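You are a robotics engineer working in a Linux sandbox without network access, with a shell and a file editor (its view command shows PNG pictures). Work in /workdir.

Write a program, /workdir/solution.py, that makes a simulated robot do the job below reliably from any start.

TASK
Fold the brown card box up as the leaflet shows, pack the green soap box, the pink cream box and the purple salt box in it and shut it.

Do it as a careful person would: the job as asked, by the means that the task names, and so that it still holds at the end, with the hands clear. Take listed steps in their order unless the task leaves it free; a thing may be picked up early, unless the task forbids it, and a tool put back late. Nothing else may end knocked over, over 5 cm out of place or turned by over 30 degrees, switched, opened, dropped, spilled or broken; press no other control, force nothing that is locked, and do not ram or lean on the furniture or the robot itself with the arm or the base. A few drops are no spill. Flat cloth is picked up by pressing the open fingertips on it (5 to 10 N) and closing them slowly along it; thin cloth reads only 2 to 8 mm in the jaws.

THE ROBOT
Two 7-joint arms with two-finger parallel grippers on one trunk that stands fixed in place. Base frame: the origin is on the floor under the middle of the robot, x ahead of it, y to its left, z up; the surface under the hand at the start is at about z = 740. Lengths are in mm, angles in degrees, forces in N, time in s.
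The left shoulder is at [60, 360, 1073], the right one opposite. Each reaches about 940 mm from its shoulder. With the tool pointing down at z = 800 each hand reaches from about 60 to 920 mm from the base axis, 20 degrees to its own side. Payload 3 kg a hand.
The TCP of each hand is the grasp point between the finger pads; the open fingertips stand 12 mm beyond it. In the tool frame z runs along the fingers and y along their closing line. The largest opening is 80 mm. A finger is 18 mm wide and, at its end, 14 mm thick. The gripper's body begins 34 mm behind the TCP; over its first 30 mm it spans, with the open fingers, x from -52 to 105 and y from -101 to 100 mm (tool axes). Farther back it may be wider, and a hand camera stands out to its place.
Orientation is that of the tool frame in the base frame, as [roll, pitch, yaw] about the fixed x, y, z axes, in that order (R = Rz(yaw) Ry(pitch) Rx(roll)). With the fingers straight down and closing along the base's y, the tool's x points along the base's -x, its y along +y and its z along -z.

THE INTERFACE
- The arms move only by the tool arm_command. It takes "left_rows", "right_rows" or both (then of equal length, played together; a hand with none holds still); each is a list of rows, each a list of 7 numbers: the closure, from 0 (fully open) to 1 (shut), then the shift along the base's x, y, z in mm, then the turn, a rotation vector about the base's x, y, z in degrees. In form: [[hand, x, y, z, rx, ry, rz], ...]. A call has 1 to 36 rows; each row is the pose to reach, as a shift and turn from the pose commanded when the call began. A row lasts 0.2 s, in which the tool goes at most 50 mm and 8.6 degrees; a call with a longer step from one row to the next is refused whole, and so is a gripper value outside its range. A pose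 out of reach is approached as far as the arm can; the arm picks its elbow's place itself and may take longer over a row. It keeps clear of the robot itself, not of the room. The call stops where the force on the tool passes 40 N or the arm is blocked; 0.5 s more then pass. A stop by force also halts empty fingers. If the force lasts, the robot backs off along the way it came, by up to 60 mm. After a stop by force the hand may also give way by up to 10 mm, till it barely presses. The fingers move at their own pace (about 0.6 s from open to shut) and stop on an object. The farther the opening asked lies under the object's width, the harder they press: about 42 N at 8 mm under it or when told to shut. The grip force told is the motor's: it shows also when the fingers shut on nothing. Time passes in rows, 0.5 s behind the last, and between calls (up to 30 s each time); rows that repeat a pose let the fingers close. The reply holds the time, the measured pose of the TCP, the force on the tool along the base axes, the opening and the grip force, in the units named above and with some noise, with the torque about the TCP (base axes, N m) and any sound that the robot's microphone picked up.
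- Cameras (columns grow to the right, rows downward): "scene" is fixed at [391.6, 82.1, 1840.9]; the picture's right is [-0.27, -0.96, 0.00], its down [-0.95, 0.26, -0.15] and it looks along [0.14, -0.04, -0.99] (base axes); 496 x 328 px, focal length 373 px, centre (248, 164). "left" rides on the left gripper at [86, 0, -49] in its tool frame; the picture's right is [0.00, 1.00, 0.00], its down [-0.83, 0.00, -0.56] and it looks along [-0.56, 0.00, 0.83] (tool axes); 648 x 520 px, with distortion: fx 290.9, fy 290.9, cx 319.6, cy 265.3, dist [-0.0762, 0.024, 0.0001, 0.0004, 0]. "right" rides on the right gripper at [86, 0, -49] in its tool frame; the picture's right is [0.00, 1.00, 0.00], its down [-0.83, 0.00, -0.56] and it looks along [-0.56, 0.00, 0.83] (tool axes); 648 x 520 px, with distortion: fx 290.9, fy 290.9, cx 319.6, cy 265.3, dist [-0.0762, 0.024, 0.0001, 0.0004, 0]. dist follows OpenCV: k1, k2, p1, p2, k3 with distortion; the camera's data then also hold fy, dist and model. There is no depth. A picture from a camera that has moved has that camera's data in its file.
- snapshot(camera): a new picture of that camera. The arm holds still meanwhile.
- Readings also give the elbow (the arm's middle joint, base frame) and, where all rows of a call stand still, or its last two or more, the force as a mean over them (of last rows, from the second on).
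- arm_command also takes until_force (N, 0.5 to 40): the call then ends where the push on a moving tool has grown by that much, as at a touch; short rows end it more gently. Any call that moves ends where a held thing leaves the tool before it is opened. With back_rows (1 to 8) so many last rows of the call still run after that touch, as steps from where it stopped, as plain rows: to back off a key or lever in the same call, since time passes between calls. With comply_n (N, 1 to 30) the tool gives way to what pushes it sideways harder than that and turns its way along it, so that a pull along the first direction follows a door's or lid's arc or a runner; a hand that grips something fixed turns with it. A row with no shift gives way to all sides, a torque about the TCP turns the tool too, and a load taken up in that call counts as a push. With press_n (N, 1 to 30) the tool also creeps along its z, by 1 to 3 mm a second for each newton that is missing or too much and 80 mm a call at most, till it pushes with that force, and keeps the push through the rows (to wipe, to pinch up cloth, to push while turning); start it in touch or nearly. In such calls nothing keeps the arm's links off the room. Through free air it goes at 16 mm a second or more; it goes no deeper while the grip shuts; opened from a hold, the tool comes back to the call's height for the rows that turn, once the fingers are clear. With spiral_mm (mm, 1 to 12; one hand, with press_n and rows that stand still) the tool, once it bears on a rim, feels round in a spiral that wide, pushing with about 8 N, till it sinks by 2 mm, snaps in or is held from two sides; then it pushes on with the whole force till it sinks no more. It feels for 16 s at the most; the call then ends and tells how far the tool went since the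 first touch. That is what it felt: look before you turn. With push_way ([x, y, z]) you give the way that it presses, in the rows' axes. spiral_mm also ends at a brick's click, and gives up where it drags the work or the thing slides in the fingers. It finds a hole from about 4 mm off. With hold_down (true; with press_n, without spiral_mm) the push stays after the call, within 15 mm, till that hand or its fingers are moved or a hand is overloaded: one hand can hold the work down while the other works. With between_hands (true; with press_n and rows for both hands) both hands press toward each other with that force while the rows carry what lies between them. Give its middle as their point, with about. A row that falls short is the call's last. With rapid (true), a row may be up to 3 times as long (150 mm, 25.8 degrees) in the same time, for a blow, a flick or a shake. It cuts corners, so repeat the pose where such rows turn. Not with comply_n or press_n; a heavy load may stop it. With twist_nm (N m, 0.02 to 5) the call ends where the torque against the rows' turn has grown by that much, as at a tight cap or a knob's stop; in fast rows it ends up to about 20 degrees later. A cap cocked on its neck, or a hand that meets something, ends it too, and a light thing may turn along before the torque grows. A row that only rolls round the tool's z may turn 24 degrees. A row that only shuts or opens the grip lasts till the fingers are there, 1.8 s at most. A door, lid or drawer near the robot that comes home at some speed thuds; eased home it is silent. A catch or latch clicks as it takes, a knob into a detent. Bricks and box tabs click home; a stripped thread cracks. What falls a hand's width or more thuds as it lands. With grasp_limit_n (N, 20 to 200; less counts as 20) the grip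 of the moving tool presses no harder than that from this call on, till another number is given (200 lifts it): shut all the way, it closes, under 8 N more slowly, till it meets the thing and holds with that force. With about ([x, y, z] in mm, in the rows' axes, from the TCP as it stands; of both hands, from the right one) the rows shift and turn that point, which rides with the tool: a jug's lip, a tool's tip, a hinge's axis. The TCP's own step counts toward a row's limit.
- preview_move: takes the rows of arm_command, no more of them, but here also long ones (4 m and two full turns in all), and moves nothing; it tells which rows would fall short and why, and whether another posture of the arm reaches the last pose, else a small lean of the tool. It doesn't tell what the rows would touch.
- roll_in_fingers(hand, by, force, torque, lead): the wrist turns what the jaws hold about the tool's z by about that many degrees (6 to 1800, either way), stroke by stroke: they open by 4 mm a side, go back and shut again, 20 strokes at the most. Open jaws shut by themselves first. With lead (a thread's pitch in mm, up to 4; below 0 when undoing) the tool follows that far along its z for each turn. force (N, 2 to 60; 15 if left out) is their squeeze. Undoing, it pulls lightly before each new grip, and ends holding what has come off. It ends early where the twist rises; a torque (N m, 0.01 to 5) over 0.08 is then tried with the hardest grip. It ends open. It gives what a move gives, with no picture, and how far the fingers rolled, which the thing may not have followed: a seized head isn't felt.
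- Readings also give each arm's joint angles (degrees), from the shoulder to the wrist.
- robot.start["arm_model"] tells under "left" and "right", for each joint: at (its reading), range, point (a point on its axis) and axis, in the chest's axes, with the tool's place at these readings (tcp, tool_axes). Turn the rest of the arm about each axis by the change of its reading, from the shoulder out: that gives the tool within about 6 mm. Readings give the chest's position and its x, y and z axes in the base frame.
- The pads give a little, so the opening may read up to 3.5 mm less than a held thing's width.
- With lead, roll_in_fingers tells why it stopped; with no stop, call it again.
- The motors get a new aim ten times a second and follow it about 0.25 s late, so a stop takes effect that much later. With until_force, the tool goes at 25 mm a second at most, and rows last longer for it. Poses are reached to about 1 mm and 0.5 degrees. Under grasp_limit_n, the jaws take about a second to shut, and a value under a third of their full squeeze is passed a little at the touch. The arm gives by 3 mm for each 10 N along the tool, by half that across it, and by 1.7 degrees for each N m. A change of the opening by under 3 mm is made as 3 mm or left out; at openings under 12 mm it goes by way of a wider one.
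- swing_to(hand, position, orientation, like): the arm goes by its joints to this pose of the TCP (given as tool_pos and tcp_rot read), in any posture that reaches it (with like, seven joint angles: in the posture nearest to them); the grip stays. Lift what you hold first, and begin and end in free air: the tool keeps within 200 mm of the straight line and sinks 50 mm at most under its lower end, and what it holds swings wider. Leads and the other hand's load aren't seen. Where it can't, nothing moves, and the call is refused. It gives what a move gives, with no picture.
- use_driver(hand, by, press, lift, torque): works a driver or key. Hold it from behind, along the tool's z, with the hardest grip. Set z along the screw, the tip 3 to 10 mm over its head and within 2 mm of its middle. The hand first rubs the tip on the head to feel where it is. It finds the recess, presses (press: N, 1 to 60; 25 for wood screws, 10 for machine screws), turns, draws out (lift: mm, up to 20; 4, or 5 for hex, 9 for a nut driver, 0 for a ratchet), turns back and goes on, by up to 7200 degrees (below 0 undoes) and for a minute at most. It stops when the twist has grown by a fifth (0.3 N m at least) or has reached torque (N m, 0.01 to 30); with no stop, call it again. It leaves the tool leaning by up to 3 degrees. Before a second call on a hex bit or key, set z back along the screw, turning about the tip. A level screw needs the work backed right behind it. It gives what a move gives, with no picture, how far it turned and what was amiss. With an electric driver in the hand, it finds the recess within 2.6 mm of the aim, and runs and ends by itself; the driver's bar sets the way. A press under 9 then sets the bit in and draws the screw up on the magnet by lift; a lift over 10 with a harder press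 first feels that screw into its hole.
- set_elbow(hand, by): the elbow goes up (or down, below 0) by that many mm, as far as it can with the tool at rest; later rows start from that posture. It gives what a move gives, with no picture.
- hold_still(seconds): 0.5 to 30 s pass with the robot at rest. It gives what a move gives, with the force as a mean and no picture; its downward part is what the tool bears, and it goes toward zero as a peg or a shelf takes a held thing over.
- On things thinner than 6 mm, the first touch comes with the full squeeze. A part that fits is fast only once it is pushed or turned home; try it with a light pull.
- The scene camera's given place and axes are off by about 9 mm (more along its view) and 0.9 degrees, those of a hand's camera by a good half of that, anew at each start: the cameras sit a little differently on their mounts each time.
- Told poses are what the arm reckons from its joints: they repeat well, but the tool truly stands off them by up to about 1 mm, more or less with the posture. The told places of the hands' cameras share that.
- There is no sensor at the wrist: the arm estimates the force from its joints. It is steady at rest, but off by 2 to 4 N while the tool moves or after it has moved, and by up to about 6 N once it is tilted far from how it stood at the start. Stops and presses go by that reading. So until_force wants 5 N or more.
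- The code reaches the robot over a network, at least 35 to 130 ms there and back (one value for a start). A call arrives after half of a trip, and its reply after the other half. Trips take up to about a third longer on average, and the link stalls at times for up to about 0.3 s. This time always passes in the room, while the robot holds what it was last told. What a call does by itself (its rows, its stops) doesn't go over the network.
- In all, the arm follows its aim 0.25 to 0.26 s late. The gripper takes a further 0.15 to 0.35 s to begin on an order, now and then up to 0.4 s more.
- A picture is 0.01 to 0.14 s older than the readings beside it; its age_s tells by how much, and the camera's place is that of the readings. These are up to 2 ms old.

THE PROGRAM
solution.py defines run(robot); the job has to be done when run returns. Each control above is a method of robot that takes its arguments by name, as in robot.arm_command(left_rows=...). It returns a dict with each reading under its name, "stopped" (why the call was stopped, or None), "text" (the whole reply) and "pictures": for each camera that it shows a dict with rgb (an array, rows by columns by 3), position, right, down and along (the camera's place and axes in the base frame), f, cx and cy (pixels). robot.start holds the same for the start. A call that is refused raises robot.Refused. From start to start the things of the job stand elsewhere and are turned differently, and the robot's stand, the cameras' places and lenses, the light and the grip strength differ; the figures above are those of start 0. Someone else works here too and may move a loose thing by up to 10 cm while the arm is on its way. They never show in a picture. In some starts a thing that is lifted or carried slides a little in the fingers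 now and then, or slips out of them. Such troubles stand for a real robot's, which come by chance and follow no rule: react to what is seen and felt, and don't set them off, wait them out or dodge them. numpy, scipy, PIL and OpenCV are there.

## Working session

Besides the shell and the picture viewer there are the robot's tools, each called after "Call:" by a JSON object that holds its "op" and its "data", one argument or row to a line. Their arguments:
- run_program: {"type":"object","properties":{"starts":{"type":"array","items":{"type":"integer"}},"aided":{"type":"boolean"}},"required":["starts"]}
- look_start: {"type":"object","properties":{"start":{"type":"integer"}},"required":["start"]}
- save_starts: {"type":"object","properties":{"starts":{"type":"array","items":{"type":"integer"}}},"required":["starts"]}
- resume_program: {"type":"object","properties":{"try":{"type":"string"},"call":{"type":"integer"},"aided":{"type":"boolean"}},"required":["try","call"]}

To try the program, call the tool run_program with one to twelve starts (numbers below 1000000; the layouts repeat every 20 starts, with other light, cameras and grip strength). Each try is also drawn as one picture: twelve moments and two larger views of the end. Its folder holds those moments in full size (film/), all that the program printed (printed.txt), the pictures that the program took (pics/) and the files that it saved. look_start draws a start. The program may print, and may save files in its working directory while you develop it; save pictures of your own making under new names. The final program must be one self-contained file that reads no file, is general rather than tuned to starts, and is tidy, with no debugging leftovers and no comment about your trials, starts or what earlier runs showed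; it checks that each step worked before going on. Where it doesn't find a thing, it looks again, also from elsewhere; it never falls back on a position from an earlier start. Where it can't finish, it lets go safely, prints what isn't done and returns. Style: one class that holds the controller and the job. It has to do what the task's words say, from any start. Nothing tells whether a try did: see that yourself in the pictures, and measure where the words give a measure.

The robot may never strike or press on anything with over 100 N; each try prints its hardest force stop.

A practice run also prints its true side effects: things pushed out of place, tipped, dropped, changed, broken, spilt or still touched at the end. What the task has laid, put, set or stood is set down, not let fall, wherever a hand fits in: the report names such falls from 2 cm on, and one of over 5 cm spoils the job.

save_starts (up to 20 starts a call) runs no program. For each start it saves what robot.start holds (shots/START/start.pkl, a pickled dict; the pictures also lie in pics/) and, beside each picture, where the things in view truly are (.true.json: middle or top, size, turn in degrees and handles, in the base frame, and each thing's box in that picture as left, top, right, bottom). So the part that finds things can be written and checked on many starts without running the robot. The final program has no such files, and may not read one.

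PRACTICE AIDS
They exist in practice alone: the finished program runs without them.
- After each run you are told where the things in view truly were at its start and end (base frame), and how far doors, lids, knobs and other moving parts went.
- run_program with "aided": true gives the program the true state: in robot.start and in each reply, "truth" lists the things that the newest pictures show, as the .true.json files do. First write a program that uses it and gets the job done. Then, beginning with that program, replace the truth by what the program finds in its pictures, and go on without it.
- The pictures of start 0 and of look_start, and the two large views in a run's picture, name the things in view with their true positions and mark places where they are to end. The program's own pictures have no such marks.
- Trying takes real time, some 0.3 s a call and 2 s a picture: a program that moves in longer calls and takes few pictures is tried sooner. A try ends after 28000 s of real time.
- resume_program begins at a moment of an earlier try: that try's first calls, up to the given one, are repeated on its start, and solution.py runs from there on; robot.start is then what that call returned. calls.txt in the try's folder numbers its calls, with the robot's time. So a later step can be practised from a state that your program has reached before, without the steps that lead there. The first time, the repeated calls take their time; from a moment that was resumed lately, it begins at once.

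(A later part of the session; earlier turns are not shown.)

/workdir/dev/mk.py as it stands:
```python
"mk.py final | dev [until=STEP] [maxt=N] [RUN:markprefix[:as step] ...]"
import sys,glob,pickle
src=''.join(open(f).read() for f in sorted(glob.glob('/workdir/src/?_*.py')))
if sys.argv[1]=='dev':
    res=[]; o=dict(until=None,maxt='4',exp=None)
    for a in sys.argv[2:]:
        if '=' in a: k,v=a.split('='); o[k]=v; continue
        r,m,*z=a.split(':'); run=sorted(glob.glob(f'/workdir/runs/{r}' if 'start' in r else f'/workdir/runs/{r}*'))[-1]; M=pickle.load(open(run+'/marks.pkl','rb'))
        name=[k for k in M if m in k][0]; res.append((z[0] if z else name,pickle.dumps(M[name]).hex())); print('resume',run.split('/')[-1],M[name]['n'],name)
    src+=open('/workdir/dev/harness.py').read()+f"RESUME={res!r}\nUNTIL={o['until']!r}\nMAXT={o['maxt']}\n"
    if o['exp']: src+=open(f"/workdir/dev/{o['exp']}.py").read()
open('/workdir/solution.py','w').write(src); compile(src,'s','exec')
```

```bash
cd /workdir && sed -n 455,498p solution.py; sed -n 563,737p solution.py
```

```text
            flat = bent / (1 + r2 * (view.distortion[0] + r2 * view.distortion[1]))
        rays = flat @ axes[:2] + axes[2]
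        return position + rays * (height - position[2]) / np.minimum(rays[..., 2:], -0.01)

    def gauge(self, views, creases):
        """Find creases that stand far from their expected angles by trying the silhouette on the views."""
        evidence = []
        for view in views:  # card apart from the box, as drawn on the leaflet, does not count
            card = (view.classes == BROWN) & self.over_table(view)
            _, labels = cv2.connectedComponents(card)
            shares = np.bincount(labels[(card & self.silhouette(view)) > 0], minlength=labels.max() + 1)
            evidence.append((shares > 0.1 * shares.max())[labels] - 3.0 * (view.classes == TABLE))
        for name in creases:
            expected, scores = self.folds[name], {}
            for angle in (expected, *range(-30, 121, 10)):
                self.folds[name] = angle
                scores[angle] = sum(seen[self.silhouette(view) > 0].sum() for view, seen in zip(views, evidence))
                scores[angle] -= 100 * (angle != expected) + 4 * abs(angle - expected)
            self.folds[name] = max(scores, key=scores.get)

    def agrees(self, views):
        """Whether the views show card, and no bare table, where the box is believed to be."""
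        seen = np.concatenate([view.classes[cv2.erode(self.silhouette(view), np.ones((7, 7))) > 0] for view in views])
        return (seen == TABLE).sum() < 0.015 * (seen == BROWN).sum()

    def locate(self, *cameras, creases=()):
        """Update the box's pose and the named creases from new pictures; gives how far the box has moved."""
        views, creases = [self.look(camera) for camera in cameras], list(dict.fromkeys([*self.bending, *creases]))
        box, folds = self.box.copy(), dict(self.folds)
        for effort in range(3):
            self.box, self.folds = box.copy(), dict(folds)
            if effort:
                wider = [self.look("scene")] * (effort - 1) + views
                self.search(wider, box[2] + np.arange(-48, 49, 3), around=box)
                self.fit(wider, spans=(16, 8))
            self.fit(views)
            self.gauge(views, creases)
            if self.fit(views, creases, spans=(10, 5, 3)) >= 25 and self.agrees(views):
                return np.linalg.norm((self.box - box) * (1, 1, 2))
        self.box, self.folds = box, folds
        raise RuntimeError("the box is not seen where it was")

    # ------------------------------------------------------------------ the room and the cartons

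    # ------------------------------------------------------------------ where to work

    def clearance(self, points, cartons):
        """Distance from base-frame points to the leaflet and to the cartons."""
        def in_frame(origin, yaw):
            return np.moveaxis((points - origin) @ spin(yaw).as_matrix(), -1, 0)

        gaps = [np.full(points.shape[:-1], np.inf)]
        if self.leaflet is not None:
            depth, along, height = in_frame((*self.leaflet[:2], self.table), self.leaflet[2])
            before = height * sin(LEAFLET_LEAN) - depth * cos(LEAFLET_LEAN)
            gaps.append(np.maximum(np.abs(along) - LEAFLET_WIDTH / 2, before))
        for carton in cartons:
            x, y, z = in_frame(carton.place, carton.yaw)
            gaps.append(np.max([np.abs(x) - carton.size[0] / 2, np.abs(y) - carton.size[1] / 2, z - carton.size[2]], 0))
        return np.min(gaps, 0)

    def slack(self, boxes, station):
        """For each pose of the box, the least room that it leaves for the station's work and on the way there."""
        def placed(points, poses=boxes):
            turns = Rotation.from_euler("z", poses[:, 2:], degrees=True).as_matrix()
            return points @ turns.transpose(0, 2, 1) + np.c_[poses[:, :2], np.full(len(poses), self.table)][:, None]

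        loose = [carton for carton in self.cartons.values() if carton.place[2] == self.table]
        outline = self.rim()[0][::4] * (1, 1, 0)
        room = [self.inside_table(placed(station.supported)).min(1), self.clearance(placed(outline), loose).min(1)]
        for share in (0.33, 0.67):
            room.append(self.clearance(placed(outline, self.box + share * (boxes - self.box)), loose).min(1) + 15)
        for hand, point, angles in station.hands:
            room.append(self.clearance(placed(point + attitude(angles).apply(HAND)), loose).min(1))
            tip, flange = np.moveaxis(placed(point + attitude(angles).apply([(0, 0, 0), (0, 0, -219)])), 1, 0)
            axis, outward = (tip - flange) / 219, (flange - SHOULDERS[hand]) * (1, 1, 0)
            outward -= axis * (outward * axis).sum(1, keepdims=True)
            wrist = flange - 88 * outward / np.linalg.norm(outward, axis=1, keepdims=True)
            span = np.linalg.norm(wrist - SHOULDERS[hand], axis=1)
            room += [span - 230, 705 - span]
        return np.min(room, 0)

    def plan(self, station):
        """The pose to take the box to for a stage; None if it is well enough where it is."""
        low, high = station.yaws
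        grid = np.meshgrid(np.arange(380, 700, 12), np.arange(-260, 310, 20), np.arange(low, high + 1, 5))
        boxes = np.vstack([self.box, np.reshape(grid, (3, -1)).T])
        away = (boxes - station.best) * (1, 1, 6)
        cost = 0.05 * np.linalg.norm(away, axis=1) - np.minimum(self.slack(boxes, station), 28)
        if low - 3 <= self.box[2] <= high + 3 and cost[0] < cost.min() + 8:
            return None
        return boxes[1 + cost[1:].argmin()]

    # ------------------------------------------------------------------ holding and moving the box

    def holds(self, hand, part):
        return self.hold is not None and (self.hold.hand, self.hold.part) == (hand, part)

    def attach(self, hand, part):
        pose = self.measured(hand)
        self.hold = SimpleNamespace(hand=hand, part=part, point=self.tip(pose), heading=pose[3] - self.box[2])

    def track(self):
        """Follow the box by the hand that holds it."""
        pose = self.measured(self.hold.hand)
        self.box[2] = pose[3] - self.hold.heading
        self.box[:2] += spin(self.box[2]).apply(self.tip(pose) - self.hold.point)[:2]

    def lift_off(self, hand):
        """Open the hand if it holds the box, and lift it clear."""
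        if self.hold and self.hold.hand == hand:
            self.hold = None
            self.grip(hand, max(self.aim[hand][6], 32), rows=3)
        self.go(hand, self.shifted(hand, (0, 0, 25)), step=12, roughly=True)
        self.go(hand, self.risen(hand, 130), roughly=True)
        self.resync([hand])

    def let_go(self):
        if self.hold:
            self.lift_off(self.hold.hand)

    def hover(self, spots, creases=()):
        """Bring hands to their spots above the box and look, until the box stays where it was aimed at."""
        for _ in range(5):
            self.move(**{hand: [self.risen(hand, 130), self.at(*spot)] for hand, spot in spots.items()}, roughly=True)
            self.resync(spots)
            if not any(map(self.untwist, spots)) and self.locate(*spots, creases=creases) < 25:
                return
        raise RuntimeError("the box keeps moving")

    def inspect(self, hand, spot):
        """Look at the held box from a spot above it, which measures the creases that are being bent."""
        self.track()
        self.go(hand, self.at(*spot), roughly=True)
        if self.untwist(hand):
            self.go(hand, self.at(*spot), roughly=True)
        moved = self.locate(hand)
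        self.attach(self.hold.hand, self.hold.part)
        return moved

    def expect(self, crease, least):
        if self.folds[crease] < least:
            raise RuntimeError(f"the crease stands at only {self.folds[crease]:.0f} degrees")

    def bear_down(self, hand, part, point, angles):
        """Hold a panel by putting the fingertips on it at a point and pressing."""
        self.go(hand, self.at((*point, 9), angles), step=25)
        if not self.go(hand, self.at((*point, -3), angles), step=3, until_force=7):
            raise RuntimeError("no card was felt under the fingers")
        self.press(hand, HOLDING_FORCE)
        self.attach(hand, part)

    def press(self, hand, force, brace=(0, 0)):
        """Bring a hand's downward push to this force, braced against a shove; a pressing arm strays outward."""
        inward = (self.local(SHOULDERS[hand]) - self.tip(self.aim[hand]))[:2]
        for share in (1, 0):
            depth = (force - self.reading[hand + "_ft_force"][2]) / 2.6
            if share or abs(depth) > 1:
                shift = share * vec(*brace) + 0.25 * depth * inward / np.linalg.norm(inward)
                self.go(hand, self.shifted(hand, (*shift, -depth)), step=4)

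    def hold_base(self):
        if self.holds(LEFT, "base"):
            return
        self.let_go()
        self.hover({LEFT: ((0, 85, 130), HOLD_BASE, 0, OPEN), RIGHT: FRONT_VIEW}, self.wall_creases())
        self.bear_down(LEFT, "base", (0, 85), HOLD_BASE)
        if self.inspect(RIGHT, FRONT_VIEW) > 12:
            raise RuntimeError("the blank has been moved")

    def wall_creases(self):
        return [name for name in (("side", NEAR), ("side", FAR), "front") if self.folds[name]]

    def pinch(self, hand, part):
        """Take hold of the rolled front wall or of a raised side; the other hand keeps aside."""
        if self.holds(hand, part):
            return
        self.let_go()
        other = LEFT if hand == RIGHT else RIGHT
        self.go(other, *self.parked(other))
        depth = 28 if self.folds["back"] else 18  # packed cartons lie behind the front wall
        (x, y, z), angles = ((0, -88, depth), UPRIGHT) if part == "front" else ((88 * part[1], -30, 24), (270, 0, 0))
        self.hover({hand: ((x, y, 140), angles, 0, 40)}, ["back"] if self.folds["back"] else ())
        self.go(hand, self.at((x, y, 72), angles), self.at((x, y, z), angles), step=25)
        self.grip(hand, 0, rows=5)
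        self.attach(hand, part)
        if part == "front":
            self.hold.point[1] = -88.2
            self.track()
            self.check_pinch()

    def check_pinch(self):
        if not 7 < self.opening(self.hold.hand) < 13:
            raise RuntimeError("the front wall is not between the fingers")

    def held_at(self, lift, tipped=0):
        """The holding hand's waypoint for the box lifted, and tipped about the foot of its back wall."""
        foot = vec(0, 92, 0)
        point = foot + Rotation.from_euler("x", -tipped, degrees=True).apply(self.hold.point - foot)
        return self.at(point + (0, 0, lift), (self.hold.heading, 0, tipped))

    def slide_to(self, box):
        """Slide the pinched box over the table."""
        self.go(self.hold.hand, self.held_at(0))
        self.box = box.copy()
        try:
            self.go(self.hold.hand, self.held_at(0), step=20, turn=4, carrying=True)
        finally:
            self.track()

    def bring_to(self, station, hand, part):
        """Take the box to where a stage's work can be done, if it is not there."""
        if self.plan(station) is not None:
            self.pinch(hand, part)
            if (box := self.plan(station)) is not None:
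                self.slide_to(box)

    # ------------------------------------------------------------------ folding
```

```bash
cd /workdir && for f in jl tl jumps lid arms ik; do echo "=== $f"; head -40 tools/$f.py | cut -c1-220; done; ls runs/066_start116 runs/066_start118 2>/dev/null | head -30
```

```text
=== jl
"jl.py RUN..: calls with a wrist near its singularity or a joint near its end"
import sys,glob,re,json,numpy as np
R=np.array([[-164,164],[-99,99],[-164,164],[6,174],[-164,164],[-33,179],[-209,119]])
for g in sys.argv[1:]:
  for r in sorted(glob.glob(f'/workdir/runs/{g}*')):
    step={}; cur=None; box=''
    for l in open(r+'/log.txt'):
        if l.startswith('---'): cur=' '.join(l.split()[1:-2])
        if 'LOCATE moved' in l: box=l.split()[3]
        if l[0].isdigit(): step[int(l.split()[0])]=(cur,box)
    W={}
    for n,L,Rt in map(json.loads,open(r+'/joints.txt')):
        for h,j in (('L',L),('R',Rt)):
            if abs(j[4])>70 or j[5]<3 or j[3]>168:
                k=(step[n][0][-14:],h); w=W.setdefault(k,[0,99,0,step[n][1]]); w[0]=max(w[0],abs(j[4])); w[1]=min(w[1],j[5]); w[2]=max(w[2],j[3])
    print(r[-11:],*[f"[{k[0]} {k[1]} {w[0]:.0f},{w[1]:.0f},{w[2]:.0f} @{','.join(f'{float(x):.0f}' for x in w[3].split(',') if x)}]" for k,w in list(W.items())[:4]])
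=== tl
"replay locates: tl.py RUN [start:end ...] (all: table of margins)"
from vt import *
class R(BoxPacker):
    def look(s,c):
        if s.q and s.q[0].endswith(c+'.png'): v=view(s,s.q.pop(0))
        else: raise KeyError
        s.V.append(v); return v
    def agrees(s,views):
        seen = np.concatenate([view.classes[cv2.erode(s.silhouette(view), np.ones((7, 7))) > 0] for view in views])
        s.info.append(f"n{s.last} bare {(seen==TABLE).sum()/max(1,(seen==BROWN).sum()):.4f}"); s.ims=[overlay(s,v) for v in views]; return super().agrees(views)
    def fit(s,*a,**k):
        s.last=super().fit(*a,**k); s.ims=[overlay(s,v) for v in a[0]]; s.ns.append(s.last); return s.last
def replay(r):
    b=R(SimpleNamespace(start={h+k:[0,0,0] for h in (LEFT,RIGHT) for k in ('_tcp_rot','_tool_pos')})); b.__dict__.update(r['st'])
    P=picmap(r['run']); b.q=[f for n,f in P.items() if r['st']['n']<n<=r['end']]; b.V=[]; b.info=[]; b.ns=[]
    try: b.res=f"{b.locate(*r['cams'],creases=r['creases']):.1f}"
    except (RuntimeError,KeyError): b.res='LOST'
    return b
if __name__=='__main__':
    ims=[]
    for r in recs(sys.argv[1],'looks'):
        key=f"{r['run'].split('start')[1]}:{r['end']}"
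        if key not in sys.argv[2:] and 'all' not in sys.argv: continue
        b=replay(r); e=b.box-r['true'] if r['true'] is not None else None
        print(key,b.res,b.ns,b.info,e,[f"{k} {b.folds[k]:.0f}/{r['tf'].get(k,999):.0f}" for k in r['creases']])
        if 'all' not in sys.argv: ims+=b.ims[-1:]
    if ims: sheet(ims,2,0.9)
=== jumps
import sys,glob,re,numpy as np
for r in sys.argv[1:]:
  for f in sorted(glob.glob(f'/workdir/runs/{r}*/log.txt')):
    cur={}; step=''
    for l in open(f):
        if l.startswith('---'): step=l[4:22]
        for n,v in re.findall(r' (\w+)@(\S+)',l):
            v=np.array(v.split(','),float); fn=l.split()[2].split(':')[0]
            if n in cur and (d:=np.linalg.norm(v[:2]-cur[n][:2]))>8:
                packed=n in('green','pink','purple') and cur[n][2]>752.5
                if not packed and fn not in('put_in',) and not(n=='brown' and (fn in('slide_to','fold_back_wall') or step.startswith('shut'))): print(f.split('/')[-2],step,fn,n,f'{d:.0f}',l.split()[0])
            cur[n]=v
=== lid
"lid.py RUN..: true back/lid/flap and the flap's edge through the closing"
import sys,glob,re,numpy as np
c=lambda a:np.cos(np.radians(a)); s=lambda a:np.sin(np.radians(a))
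for r in sys.argv[1:]:
  for f in sorted(glob.glob(f'/workdir/runs/{r}*/log.txt')):
    cur={}; o=f.split('/')[-2][-2:]; on=0; k=0
    for l in open(f):
        if l.startswith('--- shut'): on=1
        if 'LOCATE' in l:
            if on==1 and 'lid' in l: on=2; o+=' e'+re.search(r'err \S+?,(\S+?),',l)[1]+' '+' '.join(re.findall(r'-?\d+/-?\d+',l))
            continue
        for a,v in re.findall(r' (\w+)=(-?\d+)',l): cur[a]=int(v)
        if on==2 and 'shut_lid' in l:
            k+=1
            if 2<=k<=5:
                b,d,p=cur['back'],cur['lid'],cur['flap']; y=91.5+58.2*c(b)+173.3*c(b+d)+48.7*c(b+d+p); z=1.5+58.2*s(b)+173.3*s(b+d)+48.7*s(b+d+p)
                R=re.search(r'R \S+?,(\S+?),(\S+) F\S+?,(\S+) ',l); L=re.search(r'L \S+ F\S+?,(\S+) ',l)
                o+=f" | {b},{d},{p} ({y:.0f},{z:.0f})"+(f" L{L[1]}" if k>3 else '')
    if on==2: print(o)
=== arms
"sphere model of both arms from the analytic IK"
from ik import *
def W(b,p,a,off=(0,0,12)):
    a=np.array(a,float)+[b[2],0,0]; R=Rot.from_euler('z',b[2],degrees=True)
    return np.r_[np.array([b[0],b[1],740])+R.apply(p)-rot(a).apply(off),a]
def balls(h,q):
    k=ik(h,q); M=rot(q[3:]).as_matrix(); z=M[:,2]; P,Wr,E=k['P'],k['W'],k['E']
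    r=U(P-Wr); n=np.cross(r,z); n*=np.sign(n[1]*(-1 if h=='left' else 1)+1e-9) if abs(n[1])>0.2 else np.sign(-n[0]); f=U(Wr-E)
    L=lambda a,b,rad,m=5:[(*(a+(b-a)*t),rad) for t in np.linspace(0,1,m)]
    T=q[:3]; y=M[:,1]; x=M[:,0]
    B=L(T-68*z-72*y,T-68*z+72*y,33,7)+L(T-130*z,P-45*z,46,6)+L(Wr,Wr+50*n,50,3)+L(Wr+88*n,Wr+65*n-170*f,46,6)+L(Wr-190*f,E,62,5)+[(*(T-70*z+87*x),30),(*(T-70*z-32*x),24)]
    return np.array(B),k
def gap(qL,qR):
    A,a=balls('left',qL); B,b=balls('right',qR)
    D=np.linalg.norm(A[:,None,:3]-B[None,:,:3],axis=2)-A[:,3:]-B[None,:,3]
    return D.min(),a,b
def show(tag,qL,qR):
    d,a,b=gap(qL,qR); return f"{tag} d={d:.0f} L{a['j4']:.0f}/{a['j6']:.0f} R{b['j4']:.0f}/{b['j6']:.0f}"
=== ik
"elbow-up analytic IK (arm plane vertical); returns J4, J5, J6, J7 in the robot's conventions and points"
import numpy as np
from scipy.spatial.transform import Rotation as Rot
def rot(a): return Rot.from_euler('xyz',[a[2]+180,a[1],a[0]],degrees=True)
SH={'left':np.array([60,360,1073.]),'right':np.array([60,-360,1073.])}
U=lambda v:v/np.linalg.norm(v)
def ik(h,q):
    S=SH[h]; M=rot(q[3:]).as_matrix(); z=M[:,2]; P=np.array(q[:3])-206.8*z
    r=P-S; r[2]=0; r=U(r-z*(r@z)); a,b=326.6,392.8
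    for i in range(40):
        W=P-88*r; d=np.linalg.norm(W-S); dd=min(d,a+b-0.01); e=U(W-S); up=U(np.array([0,0,1.])-e*e[2])
        ca=(a*a+dd*dd-b*b)/(2*a*dd); E=S+a*(ca*e+np.sqrt(max(0,1-ca*ca))*up); n=np.cross(up,e)
        f=Rot.from_rotvec(n*np.radians(12.1)).apply(U(W-E))
        r2=f-z*(f@z); r2=U(r2)*(1 if r2@r>0 else -1); r=U(r+0.4*r2)
    j4=206.8-np.degrees(np.arccos(np.clip((a*a+b*b-dd*dd)/(2*a*b),-1,1)))
    j6=np.degrees(np.arctan2(f@r,f@z)); n6=np.cross(r,z); j5=np.degrees(np.arctan2(np.cross(n,n6)@f,n@n6))
    j7=np.degrees(np.arctan2(r@M[:,1],-r@M[:,0]))
    return dict(d=d,j4=j4,j5=j5,j6=j6,j7=j7,E=E,W=W,P=P)
if __name__=='__main__':
    for h,q in (('left',(518.5,341.3,864.2,181.6,-8.5,0.3)),('right',(529.5,55.5,769.2,182,0.2,-0.7)),('left',(590,272.1,1007.5,180,0,0)),('left',(412,244,763,90,12,-20)),('left',(343,246,768,90,12,-20))):
        print({k:np.round(v).tolist() for k,v in ik(h,np.array(q,float)).items()})
runs/066_start118:
calls.txt
cartons.pkl
film
film.png
joints.txt
log.txt
looks.pkl
marks.pkl
pics
printed.txt
solution.py
```

```bash
cd /workdir && python dev/mk.py dev && tail -4 solution.py && sed -n 739,835p dev/final_v1.py
```

```text
        log('END',*[f'{sh(k)}={v:.0f}' for k,v in p.tf().items()])
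RESUME=[]
UNTIL=None
MAXT=4
    def facing(angles, outward):
        """Which way along the closing line lies the finger that faces a panel's edge."""
        return np.sign(attitude(angles).apply((0, -1, 0))[:2] @ outward)

    def peel(self, hand, crease, outward, width, angles, dip, arc, away):
        """Lift a flat panel by the friction of a finger's side on its edge, and draw the finger away from it."""
        facing = self.facing(angles, outward)

        def spot(out, z):
            return self.at((*crease + out * outward, z), (*angles[:2], 1.5 * facing), 14 * facing, gap=0)

        self.track()
        self.go(hand, spot(width + 5, 85), spot(width + 3, 20))
        sole = 9 * sin(angles[1])
        for beside in (3, 7):
            self.go(hand, spot(width + beside, sole + 6), step=20)
            self.go(hand, spot(width + beside, sole - 3), step=1.5, until_force=5)
            if self.tip(self.aim[hand], 14 * facing)[2] < sole + 2.2:
                break
        self.go(hand, self.shifted(hand, (0, 0, 0.4)))
        self.press(self.hold.hand, PEELING_FORCE, outward)
        level = self.tip(self.aim[hand], 14 * facing)[2]
        self.track()
        way = [spot(width, level), spot(width - 7, level - dip)]
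        more = min(self.failures, 2) + 2 * (outward[0] < 0)
        way += [spot((width - 7 - more * min(a / 15, 1)) * cos(a), level + width * sin(a) - 0.1 * a) for a in arc]
        self.go(hand, *way, step=10)
        self.go(hand, spot(*away), step=22)
        self.press(self.hold.hand, HOLDING_FORCE, -outward)
        self.track()

    def fold_up(self, hand, panel, crease, outward, width, angles, tilt, dip, last):
        """Get behind a panel, peeling it up if it lies flat, and bend it to the last angle; it springs back."""
        crease, outward, start = vec(*crease), vec(*outward), min(self.folds[panel], 90)
        finger = 14 * self.facing(angles, outward)

        def spot(out, z):
            return self.at((*crease + out * outward, z), (angles[0], tilt, 0), finger, gap=0)

        def behind(a):
            if a <= 90:
                return spot((width - 4.5) * cos(a) + 1.5 * sin(a), width * sin(a) - 11)
            return spot((width - 10) * cos(a) + 1.5 * sin(a), 1.5 + (width - 10) * sin(a) - 1.5 * cos(a))

        if start < 30:
            self.peel(hand, crease, outward, width, angles, dip, (0.1, 3, 8, 15, 25, 35, 45, 55), (width + 5, 36))
            self.go(hand, spot(width + 5, 4 + 6 * sin(tilt)), spot(width - 5, 5 + 6 * sin(tilt)), step=15)
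        else:
            self.go(hand, *[spot(width * cos(start) + 14, z) for z in (95, width * sin(start) - 11)], step=25)
        arc = [a for a in (24, 32, 40, 50, 62, 75, 90, 105, 120, 135) if start - 10 < a < last] + [last]
        self.go(hand, *[behind(a) for a in arc if a <= 120], step=12)
        self.go(hand, *[behind(a) for a in arc if a >= min(last, 135)], step=4)
        for _ in range(2):  # the arm gives way to a stiff crease
            self.wait(1.5)
            short = self.measured(hand)[2] - behind(last)[2] - 1.5
            self.go(hand, self.shifted(hand, (0, 0, -np.clip(0.8 * short, 0, 4))), step=2)
        self.wait(2)
        self.go(hand, *[behind(a) for a in arc[::-1] if a >= 75], spot(width / 2, 50), spot(width / 2, 85), step=25)

    def raise_side(self, side):
        self.hold_base()
        self.bending = [("side", side), ("front ear", side), ("back ear", side)]
        if self.folds["side", side] < 89:
            self.fold_up(RIGHT, ("side", side), (86.5 * side, -72), (side, 0), 58.5, (270, 8 * (side == NEAR), 0), 10,
                         1 if side == FAR else -0.5, 160 + self.failures)
            self.folds.update({("side", side): 90, ("front ear", side): -30, ("back ear", side): -30})
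            self.inspect(RIGHT, FRONT_VIEW)
        if self.folds["side", side] < 30:
            self.folds["front ear", side] = self.folds["back ear", side] = 0
        self.expect(("side", side), 88.5 - self.failures)

    def place_blank(self, side):
        self.bring_to(WALL_STATION, RIGHT, ("side", side))
        self.hold_base()
        if self.slack(self.box[None], WALL_STATION)[0] < -15:
            raise RuntimeError("the blank is not where there is room to fold it")

    def fold_front_ear(self, side):
        """Swing the ear in with one finger, then crease it astride the side, which keeps the side upright."""
        self.hold_base()
        self.bending = [("front ear", side), ("side", side)]
        self.track()
        swing = [(136, -123, 95), (136, -123, 26)]
        swing += [(88 - 46 * sin(a), -97 - 46 * cos(a), 26) for a in (-30, -10, 10, 30, 50, 65, 80)]
        way = [self.at((side * x, y, z), (270, 12, -20 * side), 29 * side, gap=30) for x, y, z in swing]
        self.go(RIGHT, *way[:2], step=25)
        self.go(RIGHT, *way[2:])

        def astride(*points):
            return [self.at((side * x, y, z), (270, tilt, 0), -15 * side) for x, y, z, tilt in points]

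        self.go(RIGHT, *astride((98, -101, 28, 8), (98, -91, 29, 10), (89, -85, 30, 14), (88, -50, 31, 20)), step=20)
        self.wait(1.5)
        self.go(RIGHT, *astride((88.5, -88, 30, 16), (93, -106, 34, 12), (98, -115, 90, 8)), step=14)
        self.folds["front ear", side] = 82
        self.inspect(RIGHT, FRONT_VIEW)
        self.expect(("front ear", side), 50)
```

Call:
{"op": "run_program", "data": {
  "starts": [336,318,334,312,313,315,208,216],
  "aided": true
}}

```text
start 336: the program ran to its end; ended at 564 s after 345 calls; force stops 0; side effects: none; picture: runs/069_start336/film.png
truly, at the start (base frame, mm): brown card box middle [443.0, 124.0, 741.0], turned 14.0 degrees; green soap box middle [340.0, -260.0, 751.0], turned 4.0 degrees; brown card box inside top [443.0, 125.0, 743.0], turned 14.0 degrees; pink cream box middle [629.0, -128.0, 751.0], turned -118.0 degrees; purple salt box middle [580.0, -277.0, 751.0], turned 16.0 degrees; leaflet middle [799.0, 112.0, 873.0], turned -88.0 degrees; brown card box right side middle [556.0, 151.0, 741.0], turned to -0.0 degrees (shut 90.0, open 0.0); brown card box right back ear middle [528.0, 265.0, 741.0], turned to 0.0 degrees (shut 90.0, open 0.0); brown card box right front ear middle [583.0, 37.0, 741.0], turned to -0.0 degrees (shut 90.0, open 0.0); brown card box back wall middle [415.0, 241.0, 741.0], turned to -0.0 degrees (shut 90.0, open 0.0); brown card box front wall middle [472.0, 6.0, 741.0], turned to -0.0 degrees (shut 90.0, open 0.0); brown card box inner wall middle [487.0, -56.0, 741.0], turned to -0.0 degrees (shut 90.0, open 0.0); brown card box wall top middle [480.0, -25.0, 741.0], turned to -0.0 degrees (shut 90.0, open 0.0); brown card box right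 lid wing middle [488.0, 381.0, 741.0], turned to 0.0 degrees (shut 90.0, open 0.0); brown card box left side middle [331.0, 96.0, 741.0], turned to -0.0 degrees (shut 90.0, open 0.0); brown card box left front ear middle [359.0, -18.0, 741.0], turned to -0.0 degrees (shut 90.0, open 0.0)
truly, at the end (base frame, mm): brown card box wall top middle [479.0, -236.0, 800.0], turned to 87.0 degrees (shut 90.0, open 0.0); brown card box front wall middle [479.0, -239.0, 771.0], turned to 89.5 degrees (shut 90.0, open 0.0); brown card box inner wall middle [478.0, -232.0, 771.0], turned to 92.2 degrees (shut 90.0, open 0.0); brown card box left side middle [383.0, -158.0, 771.0], turned to 89.9 degrees (shut 90.0, open 0.0); brown card box left lid wing middle [390.0, -153.0, 774.0], turned to 98.7 degrees (shut 90.0, open 0.0); brown card box lid middle [468.0, -141.0, 797.0], turned to 93.9 degrees (shut 90.0, open 0.0); brown card box right side middle [555.0, -138.0, 771.0], turned to 90.2 degrees (shut 90.0, open 0.0)
truly, parts that move: brown card box right side turns from 90 (shut) to 0 (open) degrees: -0 at the start, -0 to 157.9 on the way, 90.2 at the end; brown card box right back ear turns from 90 (shut) to 0 (open) degrees: 0 at the start, -66.6 to 158.6 on the way, 89.5 at the end; brown card box right front ear turns from 90 (shut) to 0 (open) degrees: -0 at the start, -67.9 to 151.3 on the way, 89.6 at the end; brown card box back wall turns from 90 (shut) to 0 (open) degrees: -0 at the start, -0.2 to 89.8 on the way, 88 at the end; brown card box front wall turns from 90 (shut) to 0 (open) degrees: -0 at the start, -0 to 90.6 on the way, 89.5 at the end; brown card box inner wall turns from 90 (shut) to 0 (open) degrees: -0 at the start, -1.4 to 109.1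 on the way, 92.2 at the end; brown card box wall top turns from 90 (shut) to 0 (open) degrees: -0 at the start, -0 to 96.9 on the way, 87 at the end; brown card box right lid wing turns from 90 (shut) to 0 (open) degrees: 0 at the start, 0 to 166.6 on the way, 98.7 at the end
The box is folded, packed and shut.

start 318: the program ran to its end; ended at 523 s after 330 calls; force stops 0; side effects: none; picture: runs/069_start318/film.png
truly, at the start (base frame, mm): brown card box middle [457.0, 196.0, 741.0], turned -26.0 degrees; green soap box middle [531.0, -219.0, 751.0], turned -66.0 degrees; brown card box inside top [458.0, 197.0, 743.0], turned -26.0 degrees; pink cream box middle [386.0, -238.0, 751.0], turned 144.0 degrees; purple salt box middle [345.0, -100.0, 751.0], turned -6.0 degrees; leaflet middle [824.0, 152.0, 873.0], turned -81.0 degrees; brown card box right side middle [561.0, 145.0, 741.0], turned to -0.0 degrees (shut 90.0, open 0.0); brown card box right back ear middle [613.0, 250.0, 741.0], turned to 0.0 degrees (shut 90.0, open 0.0); brown card box back wall middle [511.0, 304.0, 741.0], turned to -0.0 degrees (shut 90.0, open 0.0); brown card box right front ear middle [509.0, 39.0, 741.0], turned to -0.0 degrees (shut 90.0, open 0.0); brown card box right lid wing middle [658.0, 365.0, 741.0], turned to 0.0 degrees (shut 90.0, open 0.0); brown card box front wall middle [404.0, 88.0, 741.0], turned to -0.0 degrees (shut 90.0, open 0.0); brown card box lid middle [562.0, 408.0, 741.0], turned to 0.0 degrees (shut 90.0, open 0.0); brown card box wall top middle [389.0, 59.0, 741.0], turned to -0.0 degrees (shut 90.0, open 0.0); brown card box left side middle [354.0, 247.0, 741.0], turned to -0.0 degrees (shut 90.0, open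 0.0); brown card box left back ear middle [406.0, 353.0, 741.0], turned to 0.0 degrees (shut 90.0, open 0.0)
truly, at the end (base frame, mm): brown card box middle [478.0, -147.0, 741.0], turned 7.0 degrees; brown card box wall top middle [489.0, -235.0, 800.0], turned to 86.6 degrees (shut 90.0, open 0.0); brown card box front wall middle [489.0, -238.0, 771.0], turned to 89.5 degrees (shut 90.0, open 0.0); brown card box inner wall middle [488.0, -231.0, 771.0], turned to 92.7 degrees (shut 90.0, open 0.0); brown card box left side middle [392.0, -157.0, 771.0], turned to 89.6 degrees (shut 90.0, open 0.0); brown card box lid middle [478.0, -140.0, 797.0], turned to 93.7 degrees (shut 90.0, open 0.0); brown card box right side middle [564.0, -137.0, 771.0], turned to 89.8 degrees (shut 90.0, open 0.0)
truly, parts that move: brown card box right side turns from 90 (shut) to 0 (open) degrees: -0 at the start, -0 to 157.9 on the way, 89.8 at the end; brown card box right back ear turns from 90 (shut) to 0 (open) degrees: 0 at the start, -66.2 to 159.5 on the way, 89.5 at the end; brown card box back wall turns from 90 (shut) to 0 (open) degrees: -0 at the start, -0.2 to 89.1 on the way, 88 at the end; brown card box right front ear turns from 90 (shut) to 0 (open) degrees: -0 at the start, -67.9 to 150.9 on the way, 89.6 at the end; brown card box right lid wing turns from 90 (shut) to 0 (open) degrees: 0 at the start, 0 to 166.7 on the way, 98.7 at the end; brown card box front wall turns from 90 (shut) to 0 (open) degrees: -0 at the start, -0 to 90.6 on the way, 89.5 at the end; brown card box lid turns from 90 (shut) to 0 (open) degrees: 0 at the start, -2.5 to 93.7 on the way, 93.7 at the end; brown card box wall top turns from 90 (shut) to 0 (open) degrees: -0 at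 the start, -0 to 90.5 on the way, 86.6 at the end
The box is folded, packed and shut.

start 334: the program ran to its end; ended at 531 s after 340 calls; force stops 0; side effects: none; picture: runs/069_start334/film.png
truly, at the start (base frame, mm): brown card box middle [499.0, 87.0, 741.0], turned -3.0 degrees; green soap box middle [698.0, -211.0, 751.0], turned -20.0 degrees; brown card box inside top [500.0, 89.0, 743.0], turned -3.0 degrees; pink cream box middle [575.0, -285.0, 751.0], turned 168.0 degrees; purple salt box middle [501.0, -198.0, 751.0], turned 55.0 degrees; leaflet middle [814.0, 191.0, 873.0], turned -82.0 degrees; brown card box right side middle [615.0, 82.0, 741.0], turned to -0.0 degrees (shut 90.0, open 0.0); brown card box right back ear middle [620.0, 199.0, 741.0], turned to 0.0 degrees (shut 90.0, open 0.0); brown card box back wall middle [505.0, 208.0, 741.0], turned to -0.0 degrees (shut 90.0, open 0.0); brown card box right front ear middle [609.0, -36.0, 741.0], turned to -0.0 degrees (shut 90.0, open 0.0); brown card box right lid wing middle [615.0, 322.0, 741.0], turned to 0.0 degrees (shut 90.0, open 0.0); brown card box front wall middle [494.0, -34.0, 741.0], turned to -0.0 degrees (shut 90.0, open 0.0); brown card box lid middle [510.0, 323.0, 741.0], turned to 0.0 degrees (shut 90.0, open 0.0); brown card box wall top middle [492.0, -66.0, 741.0], turned to -0.0 degrees (shut 90.0, open 0.0); brown card box left side middle [384.0, 92.0, 741.0], turned to 0.0 degrees (shut 90.0, open 0.0); brown card box left back ear middle [390.0, 210.0, 741.0], turned to 0.0 degrees (shut 90.0, open 0.0)
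truly, at the end (base frame, mm): brown card box middle [479.0, -150.0, 741.0], turned 6.0 degrees; brown card box wall top middle [489.0, -237.0, 800.0], turned to 86.0 degrees (shut 90.0, open 0.0); brown card box front wall middle [489.0, -241.0, 771.0], turned to 89.5 degrees (shut 90.0, open 0.0); brown card box inner wall middle [488.0, -234.0, 771.0], turned to 93.3 degrees (shut 90.0, open 0.0); brown card box left side middle [392.0, -159.0, 771.0], turned to 89.6 degrees (shut 90.0, open 0.0); brown card box left lid wing middle [400.0, -154.0, 774.0], turned to 98.1 degrees (shut 90.0, open 0.0); brown card box lid middle [478.0, -143.0, 797.0], turned to 93.9 degrees (shut 90.0, open 0.0); brown card box right side middle [564.0, -140.0, 771.0], turned to 89.9 degrees (shut 90.0, open 0.0)
truly, parts that move: brown card box right side turns from 90 (shut) to 0 (open) degrees: -0 at the start, -0 to 157.6 on the way, 89.9 at the end; brown card box right back ear turns from 90 (shut) to 0 (open) degrees: 0 at the start, -65.5 to 159.4 on the way, 89.5 at the end; brown card box back wall turns from 90 (shut) to 0 (open) degrees: -0 at the start, -0.1 to 88.5 on the way, 88 at the end; brown card box right front ear turns from 90 (shut) to 0 (open) degrees: -0 at the start, -67.1 to 150.8 on the way, 89.6 at the end; brown card box right lid wing turns from 90 (shut) to 0 (open) degrees: 0 at the start, 0 to 166.7 on the way, 98.7 at the end; brown card box front wall turns from 90 (shut) to 0 (open) degrees: -0 at the start, -0 to 90.6 on the way, 89.5 at the end; brown card box lid turns from 90 (shut) to 0 (open) degrees: 0 at the start, -2.6 to 93.9 on the way, 93.9 at the end; brown card box wall top turns from 90 (shut) to 0 (open) degrees: -0 at the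 start, -0 to 93.2 on the way, 86 at the end
The box is folded, packed and shut.

start 312: the program ran to its end; ended at 526 s after 317 calls; force stops 0; side effects: none; picture: runs/069_start312/film.png
truly, at the start (base frame, mm): brown card box middle [501.0, 162.0, 741.0], turned -10.0 degrees; green soap box middle [637.0, -131.0, 751.0], turned 108.0 degrees; brown card box inside top [501.0, 164.0, 743.0], turned -10.0 degrees; pink cream box middle [499.0, -241.0, 751.0], turned 34.0 degrees; purple salt box middle [432.0, -141.0, 751.0], turned -98.0 degrees; brown card box back wall middle [522.0, 281.0, 741.0], turned to -0.0 degrees (shut 90.0, open 0.0); brown card box right back ear middle [635.0, 258.0, 741.0], turned to 0.0 degrees (shut 90.0, open 0.0); brown card box right side middle [615.0, 142.0, 741.0], turned to -0.0 degrees (shut 90.0, open 0.0); brown card box lid middle [542.0, 395.0, 741.0], turned to 0.0 degrees (shut 90.0, open 0.0); brown card box right lid wing middle [646.0, 380.0, 741.0], turned to 0.0 degrees (shut 90.0, open 0.0); brown card box left back ear middle [408.0, 298.0, 741.0], turned to 0.0 degrees (shut 90.0, open 0.0); brown card box left side middle [387.0, 182.0, 741.0], turned to -0.0 degrees (shut 90.0, open 0.0); brown card box left lid wing middle [440.0, 417.0, 741.0], turned to 0.0 degrees (shut 90.0, open 0.0); brown card box inner wall middle [468.0, -20.0, 741.0], turned to -0.0 degrees (shut 90.0, open 0.0); brown card box right front ear middle [594.0, 26.0, 741.0], turned to -0.0 degrees (shut 90.0, open 0.0); brown card box front wall middle [480.0, 43.0, 741.0], turned to -0.0 degrees (shut 90.0, open 0.0)
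truly, at the end (base frame, mm): brown card box middle [549.0, -149.0, 741.0], turned 1.0 degrees; brown card box wall top middle [551.0, -238.0, 800.0], turned to 82.9 degrees (shut 90.0, open 0.0); brown card box front wall middle [551.0, -241.0, 771.0], turned to 89.6 degrees (shut 90.0, open 0.0); brown card box inner wall middle [551.0, -234.0, 772.0], turned to 96.4 degrees (shut 90.0, open 0.0); brown card box left side middle [462.0, -151.0, 771.0], turned to 89.6 degrees (shut 90.0, open 0.0); brown card box left lid wing middle [470.0, -147.0, 774.0], turned to 98.6 degrees (shut 90.0, open 0.0); brown card box lid middle [549.0, -142.0, 797.0], turned to 93.8 degrees (shut 90.0, open 0.0)
truly, parts that move: brown card box back wall turns from 90 (shut) to 0 (open) degrees: -0 at the start, -0.1 to 89.8 on the way, 88 at the end; brown card box right back ear turns from 90 (shut) to 0 (open) degrees: 0 at the start, -66.1 to 157.8 on the way, 89.5 at the end; brown card box right side turns from 90 (shut) to 0 (open) degrees: -0 at the start, -0 to 157.8 on the way, 89.6 at the end; brown card box lid turns from 90 (shut) to 0 (open) degrees: 0 at the start, -2.5 to 93.8 on the way, 93.8 at the end; brown card box right lid wing turns from 90 (shut) to 0 (open) degrees: 0 at the start, 0 to 167.4 on the way, 99.1 at the end; brown card box left back ear turns from 90 (shut) to 0 (open) degrees: 0 at the start, -67.4 to 157.3 on the way, 89.5 at the end; brown card box left side turns from 90 (shut) to 0 (open) degrees: -0 at the start, -0 to 157.7 on the way, 89.6 at the end; brown card box left lid wing turns from 90 (shut) to 0 (open) degrees: 0 at the start, 0 to 166.4 on the way, 98.6 at the end
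The box is folded, packed and shut.

start 313: the program ran to its end; ended at 561 s after 350 calls; force stops 0; side effects: none; picture: runs/069_start313/film.png
truly, at the start (base frame, mm): brown card box middle [590.0, 206.0, 741.0], turned -12.0 degrees; green soap box middle [599.0, -218.0, 751.0], turned 44.0 degrees; brown card box inside top [591.0, 208.0, 743.0], turned -12.0 degrees; pink cream box middle [712.0, -271.0, 751.0], turned -9.0 degrees; purple salt box middle [811.0, -100.0, 751.0], turned 46.0 degrees; brown card box left side middle [477.0, 230.0, 741.0], turned to -0.0 degrees (shut 90.0, open 0.0); brown card box left front ear middle [453.0, 115.0, 741.0], turned to -0.0 degrees (shut 90.0, open 0.0); brown card box front wall middle [565.0, 88.0, 741.0], turned to -0.0 degrees (shut 90.0, open 0.0); brown card box left back ear middle [502.0, 345.0, 741.0], turned to 0.0 degrees (shut 90.0, open 0.0); brown card box back wall middle [615.0, 324.0, 741.0], turned to -0.0 degrees (shut 90.0, open 0.0); brown card box wall top middle [558.0, 56.0, 741.0], turned to -0.0 degrees (shut 90.0, open 0.0); brown card box right side middle [703.0, 182.0, 741.0], turned to -0.0 degrees (shut 90.0, open 0.0); brown card box inner wall middle [552.0, 25.0, 741.0], turned to -0.0 degrees (shut 90.0, open 0.0); brown card box right front ear middle [679.0, 67.0, 741.0], turned to -0.0 degrees (shut 90.0, open 0.0); brown card box right back ear middle [728.0, 297.0, 741.0], turned to 0.0 degrees (shut 90.0, open 0.0); brown card box lid middle [639.0, 437.0, 741.0], turned to 0.0 degrees (shut 90.0, open 0.0)
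truly, at the end (base frame, mm): brown card box middle [550.0, -145.0, 741.0], turned 1.0 degrees; brown card box wall top middle [552.0, -234.0, 800.0], turned to 86.7 degrees (shut 90.0, open 0.0); brown card box front wall middle [552.0, -237.0, 771.0], turned to 89.5 degrees (shut 90.0, open 0.0); brown card box inner wall middle [552.0, -230.0, 771.0], turned to 92.6 degrees (shut 90.0, open 0.0); brown card box left side middle [464.0, -147.0, 771.0], turned to 89.8 degrees (shut 90.0, open 0.0); brown card box left lid wing middle [470.0, -143.0, 773.0], turned to 94.3 degrees (shut 90.0, open 0.0); brown card box lid middle [550.0, -138.0, 796.0], turned to 94.2 degrees (shut 90.0, open 0.0)
truly, parts that move: brown card box left side turns from 90 (shut) to 0 (open) degrees: -0 at the start, -0 to 157.2 on the way, 89.8 at the end; brown card box left front ear turns from 90 (shut) to 0 (open) degrees: -0 at the start, -65.9 to 151.3 on the way, 89.6 at the end; brown card box front wall turns from 90 (shut) to 0 (open) degrees: -0 at the start, -0 to 90.5 on the way, 89.5 at the end; brown card box left back ear turns from 90 (shut) to 0 (open) degrees: 0 at the start, -65.8 to 157.7 on the way, 89.5 at the end; brown card box back wall turns from 90 (shut) to 0 (open) degrees: -0 at the start, -0.3 to 88.3 on the way, 88 at the end; brown card box wall top turns from 90 (shut) to 0 (open) degrees: -0 at the start, -0 to 95.2 on the way, 86.7 at the end; brown card box right side turns from 90 (shut) to 0 (open) degrees: -0 at the start, -0 to 157.5 on the way, 89.9 at the end; brown card box inner wall turns from 90 (shut) to 0 (open) degrees: -0 at the start, -1 to 109.5 on the way, 92.6 at the end
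pink cream box: a move was cut short (stopped in row 4 (right hand): the held thing left the tool; the commanded pose is now the measured one)
The box is folded, packed and shut.

start 315: the program ran to its end; ended at 562 s after 345 calls; force stops 0; side effects: none; picture: runs/069_start315/film.png
truly, at the start (base frame, mm): brown card box middle [584.0, 67.0, 741.0], turned 1.0 degrees; green soap box middle [480.0, -239.0, 751.0], turned 173.0 degrees; brown card box inside top [584.0, 69.0, 743.0], turned 1.0 degrees; pink cream box middle [620.0, -201.0, 751.0], turned 9.0 degrees; purple salt box middle [636.0, -338.0, 751.0], turned -67.0 degrees; brown card box back wall middle [582.0, 188.0, 741.0], turned to -0.0 degrees (shut 90.0, open 0.0); brown card box left back ear middle [466.0, 183.0, 741.0], turned to 0.0 degrees (shut 90.0, open 0.0); brown card box left side middle [468.0, 65.0, 741.0], turned to 0.0 degrees (shut 90.0, open 0.0); brown card box lid middle [580.0, 303.0, 741.0], turned to 0.0 degrees (shut 90.0, open 0.0); brown card box right back ear middle [697.0, 187.0, 741.0], turned to 0.0 degrees (shut 90.0, open 0.0); brown card box left lid wing middle [475.0, 305.0, 741.0], turned to 0.0 degrees (shut 90.0, open 0.0); brown card box right side middle [700.0, 69.0, 741.0], turned to -0.0 degrees (shut 90.0, open 0.0); brown card box right lid wing middle [685.0, 309.0, 741.0], turned to 0.0 degrees (shut 90.0, open 0.0); brown card box front wall middle [586.0, -54.0, 741.0], turned to -0.0 degrees (shut 90.0, open 0.0); brown card box inner wall middle [587.0, -118.0, 741.0], turned to -0.0 degrees (shut 90.0, open 0.0); brown card box left front ear middle [471.0, -53.0, 741.0], turned to -0.0 degrees (shut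 90.0, open 0.0)
truly, at the end (base frame, mm): brown card box wall top middle [537.0, -234.0, 800.0], turned to 87.1 degrees (shut 90.0, open 0.0); brown card box front wall middle [537.0, -238.0, 771.0], turned to 89.5 degrees (shut 90.0, open 0.0); brown card box inner wall middle [536.0, -231.0, 771.0], turned to 92.2 degrees (shut 90.0, open 0.0); brown card box left side middle [441.0, -156.0, 771.0], turned to 89.6 degrees (shut 90.0, open 0.0); brown card box lid middle [526.0, -139.0, 797.0], turned to 93.9 degrees (shut 90.0, open 0.0); brown card box right side middle [613.0, -137.0, 771.0], turned to 89.8 degrees (shut 90.0, open 0.0)
truly, parts that move: brown card box back wall turns from 90 (shut) to 0 (open) degrees: -0 at the start, -0.2 to 88.3 on the way, 88 at the end; brown card box left back ear turns from 90 (shut) to 0 (open) degrees: 0 at the start, -65.3 to 158.4 on the way, 89.5 at the end; brown card box left side turns from 90 (shut) to 0 (open) degrees: 0 at the start, 0 to 157.1 on the way, 89.6 at the end; brown card box lid turns from 90 (shut) to 0 (open) degrees: 0 at the start, -2.5 to 93.9 on the way, 93.9 at the end; brown card box right back ear turns from 90 (shut) to 0 (open) degrees: 0 at the start, -65.6 to 157.3 on the way, 89.5 at the end; brown card box left lid wing turns from 90 (shut) to 0 (open) degrees: 0 at the start, 0 to 166.7 on the way, 98.8 at the end; brown card box right side turns from 90 (shut) to 0 (open) degrees: -0 at the start, -0 to 157.6 on the way, 89.8 at the end; brown card box right lid wing turns from 90 (shut) to 0 (open) degrees: 0 at the start, 0 to 165.6 on the way, 98.2 at the end
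The box is folded, packed and shut.

start 208: the program ran to its end; ended at 544 s after 332 calls; force stops 0; side effects: none; picture: runs/069_start208/film.png
truly, at the start (base frame, mm): brown card box middle [519.0, 142.0, 741.0], turned 1.0 degrees; green soap box middle [564.0, -214.0, 751.0], turned -152.0 degrees; brown card box inside top [519.0, 144.0, 743.0], turned 1.0 degrees; pink cream box middle [545.0, -302.0, 751.0], turned -11.0 degrees; purple salt box middle [765.0, -258.0, 751.0], turned -108.0 degrees; brown card box right back ear middle [632.0, 262.0, 741.0], turned to 0.0 degrees (shut 90.0, open 0.0); brown card box right side middle [635.0, 144.0, 741.0], turned to -0.0 degrees (shut 90.0, open 0.0); brown card box back wall middle [517.0, 263.0, 741.0], turned to -0.0 degrees (shut 90.0, open 0.0); brown card box right lid wing middle [620.0, 384.0, 741.0], turned to 0.0 degrees (shut 90.0, open 0.0); brown card box right front ear middle [636.0, 27.0, 741.0], turned to -0.0 degrees (shut 90.0, open 0.0); brown card box lid middle [515.0, 379.0, 741.0], turned to 0.0 degrees (shut 90.0, open 0.0); brown card box front wall middle [521.0, 22.0, 741.0], turned to -0.0 degrees (shut 90.0, open 0.0); brown card box left back ear middle [401.0, 258.0, 741.0], turned to 0.0 degrees (shut 90.0, open 0.0); brown card box left side middle [403.0, 140.0, 741.0], turned to -0.0 degrees (shut 90.0, open 0.0); leaflet middle [909.0, 150.0, 873.0], turned -106.0 degrees; brown card box wall top middle [521.0, -11.0, 741.0], turned to -0.0 degrees (shut 90.0, open 0.0)
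truly, at the end (base frame, mm): brown card box wall top middle [555.0, -234.0, 800.0], turned to 87.4 degrees (shut 90.0, open 0.0); brown card box front wall middle [555.0, -237.0, 771.0], turned to 89.5 degrees (shut 90.0, open 0.0); brown card box inner wall middle [555.0, -230.0, 771.0], turned to 91.9 degrees (shut 90.0, open 0.0); brown card box left side middle [465.0, -148.0, 771.0], turned to 89.8 degrees (shut 90.0, open 0.0); brown card box left lid wing middle [472.0, -144.0, 774.0], turned to 95.8 degrees (shut 90.0, open 0.0); brown card box lid middle [552.0, -138.0, 797.0], turned to 93.7 degrees (shut 90.0, open 0.0)
truly, parts that move: brown card box right back ear turns from 90 (shut) to 0 (open) degrees: 0 at the start, -65.7 to 157.9 on the way, 89.5 at the end; brown card box right side turns from 90 (shut) to 0 (open) degrees: -0 at the start, -0 to 157.5 on the way, 90 at the end; brown card box back wall turns from 90 (shut) to 0 (open) degrees: -0 at the start, -0.3 to 88.6 on the way, 87.9 at the end; brown card box right lid wing turns from 90 (shut) to 0 (open) degrees: 0 at the start, 0 to 166.5 on the way, 98.6 at the end; brown card box right front ear turns from 90 (shut) to 0 (open) degrees: -0 at the start, -66.7 to 150.7 on the way, 89.6 at the end; brown card box lid turns from 90 (shut) to 0 (open) degrees: 0 at the start, -2.5 to 93.7 on the way, 93.7 at the end; brown card box front wall turns from 90 (shut) to 0 (open) degrees: -0 at the start, -0 to 90.5 on the way, 89.5 at the end; brown card box left back ear turns from 90 (shut) to 0 (open) degrees: 0 at the start, -65.9 to 160.2 on the way, 89.5 at the end
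The box is folded, packed and shut.

start 216: the program ran to its end; ended at 513 s after 330 calls; force stops 0; side effects: none; picture: runs/069_start216/film.png
truly, at the start (base frame, mm): brown card box middle [443.0, 124.0, 741.0], turned 14.0 degrees; green soap box middle [340.0, -260.0, 751.0], turned 4.0 degrees; brown card box inside top [443.0, 125.0, 743.0], turned 14.0 degrees; pink cream box middle [629.0, -128.0, 751.0], turned -118.0 degrees; purple salt box middle [580.0, -277.0, 751.0], turned 16.0 degrees; brown card box right back ear middle [528.0, 265.0, 741.0], turned to 0.0 degrees (shut 90.0, open 0.0); brown card box right side middle [556.0, 151.0, 741.0], turned to -0.0 degrees (shut 90.0, open 0.0); leaflet middle [799.0, 112.0, 873.0], turned -88.0 degrees; brown card box right lid wing middle [488.0, 381.0, 741.0], turned to 0.0 degrees (shut 90.0, open 0.0); brown card box back wall middle [415.0, 241.0, 741.0], turned to -0.0 degrees (shut 90.0, open 0.0); brown card box right front ear middle [583.0, 37.0, 741.0], turned to -0.0 degrees (shut 90.0, open 0.0); brown card box lid middle [387.0, 353.0, 741.0], turned to 0.0 degrees (shut 90.0, open 0.0); brown card box front wall middle [472.0, 6.0, 741.0], turned to -0.0 degrees (shut 90.0, open 0.0); brown card box left back ear middle [303.0, 210.0, 741.0], turned to 0.0 degrees (shut 90.0, open 0.0); brown card box wall top middle [480.0, -25.0, 741.0], turned to -0.0 degrees (shut 90.0, open 0.0); brown card box left side middle [331.0, 96.0, 741.0], turned to -0.0 degrees (shut 90.0, open 0.0)
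truly, at the end (base frame, mm): brown card box wall top middle [477.0, -237.0, 800.0], turned to 86.6 degrees (shut 90.0, open 0.0); brown card box front wall middle [478.0, -240.0, 771.0], turned to 89.5 degrees (shut 90.0, open 0.0); brown card box inner wall middle [477.0, -233.0, 771.0], turned to 92.7 degrees (shut 90.0, open 0.0); brown card box left side middle [381.0, -159.0, 771.0], turned to 89.8 degrees (shut 90.0, open 0.0); brown card box left lid wing middle [389.0, -154.0, 774.0], turned to 99.2 degrees (shut 90.0, open 0.0); brown card box lid middle [466.0, -142.0, 797.0], turned to 93.9 degrees (shut 90.0, open 0.0); brown card box right side middle [553.0, -139.0, 771.0], turned to 90.0 degrees (shut 90.0, open 0.0)
truly, parts that move: brown card box right back ear turns from 90 (shut) to 0 (open) degrees: 0 at the start, -66.1 to 160.9 on the way, 89.5 at the end; brown card box right side turns from 90 (shut) to 0 (open) degrees: -0 at the start, -0 to 157.9 on the way, 90 at the end; brown card box right lid wing turns from 90 (shut) to 0 (open) degrees: 0 at the start, 0 to 167 on the way, 98.9 at the end; brown card box back wall turns from 90 (shut) to 0 (open) degrees: -0 at the start, -0.3 to 88.2 on the way, 88 at the end; brown card box right front ear turns from 90 (shut) to 0 (open) degrees: -0 at the start, -68.1 to 150.7 on the way, 89.6 at the end; brown card box lid turns from 90 (shut) to 0 (open) degrees: 0 at the start, -2.6 to 93.9 on the way, 93.9 at the end; brown card box front wall turns from 90 (shut) to 0 (open) degrees: -0 at the start, -0 to 90.6 on the way, 89.5 at the end; brown card box left back ear turns from 90 (shut) to 0 (open) degrees: 0 at the start, -63.1 to 157.3 on the way, 89.5 at the end
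The box is folded, packed and shut.
```

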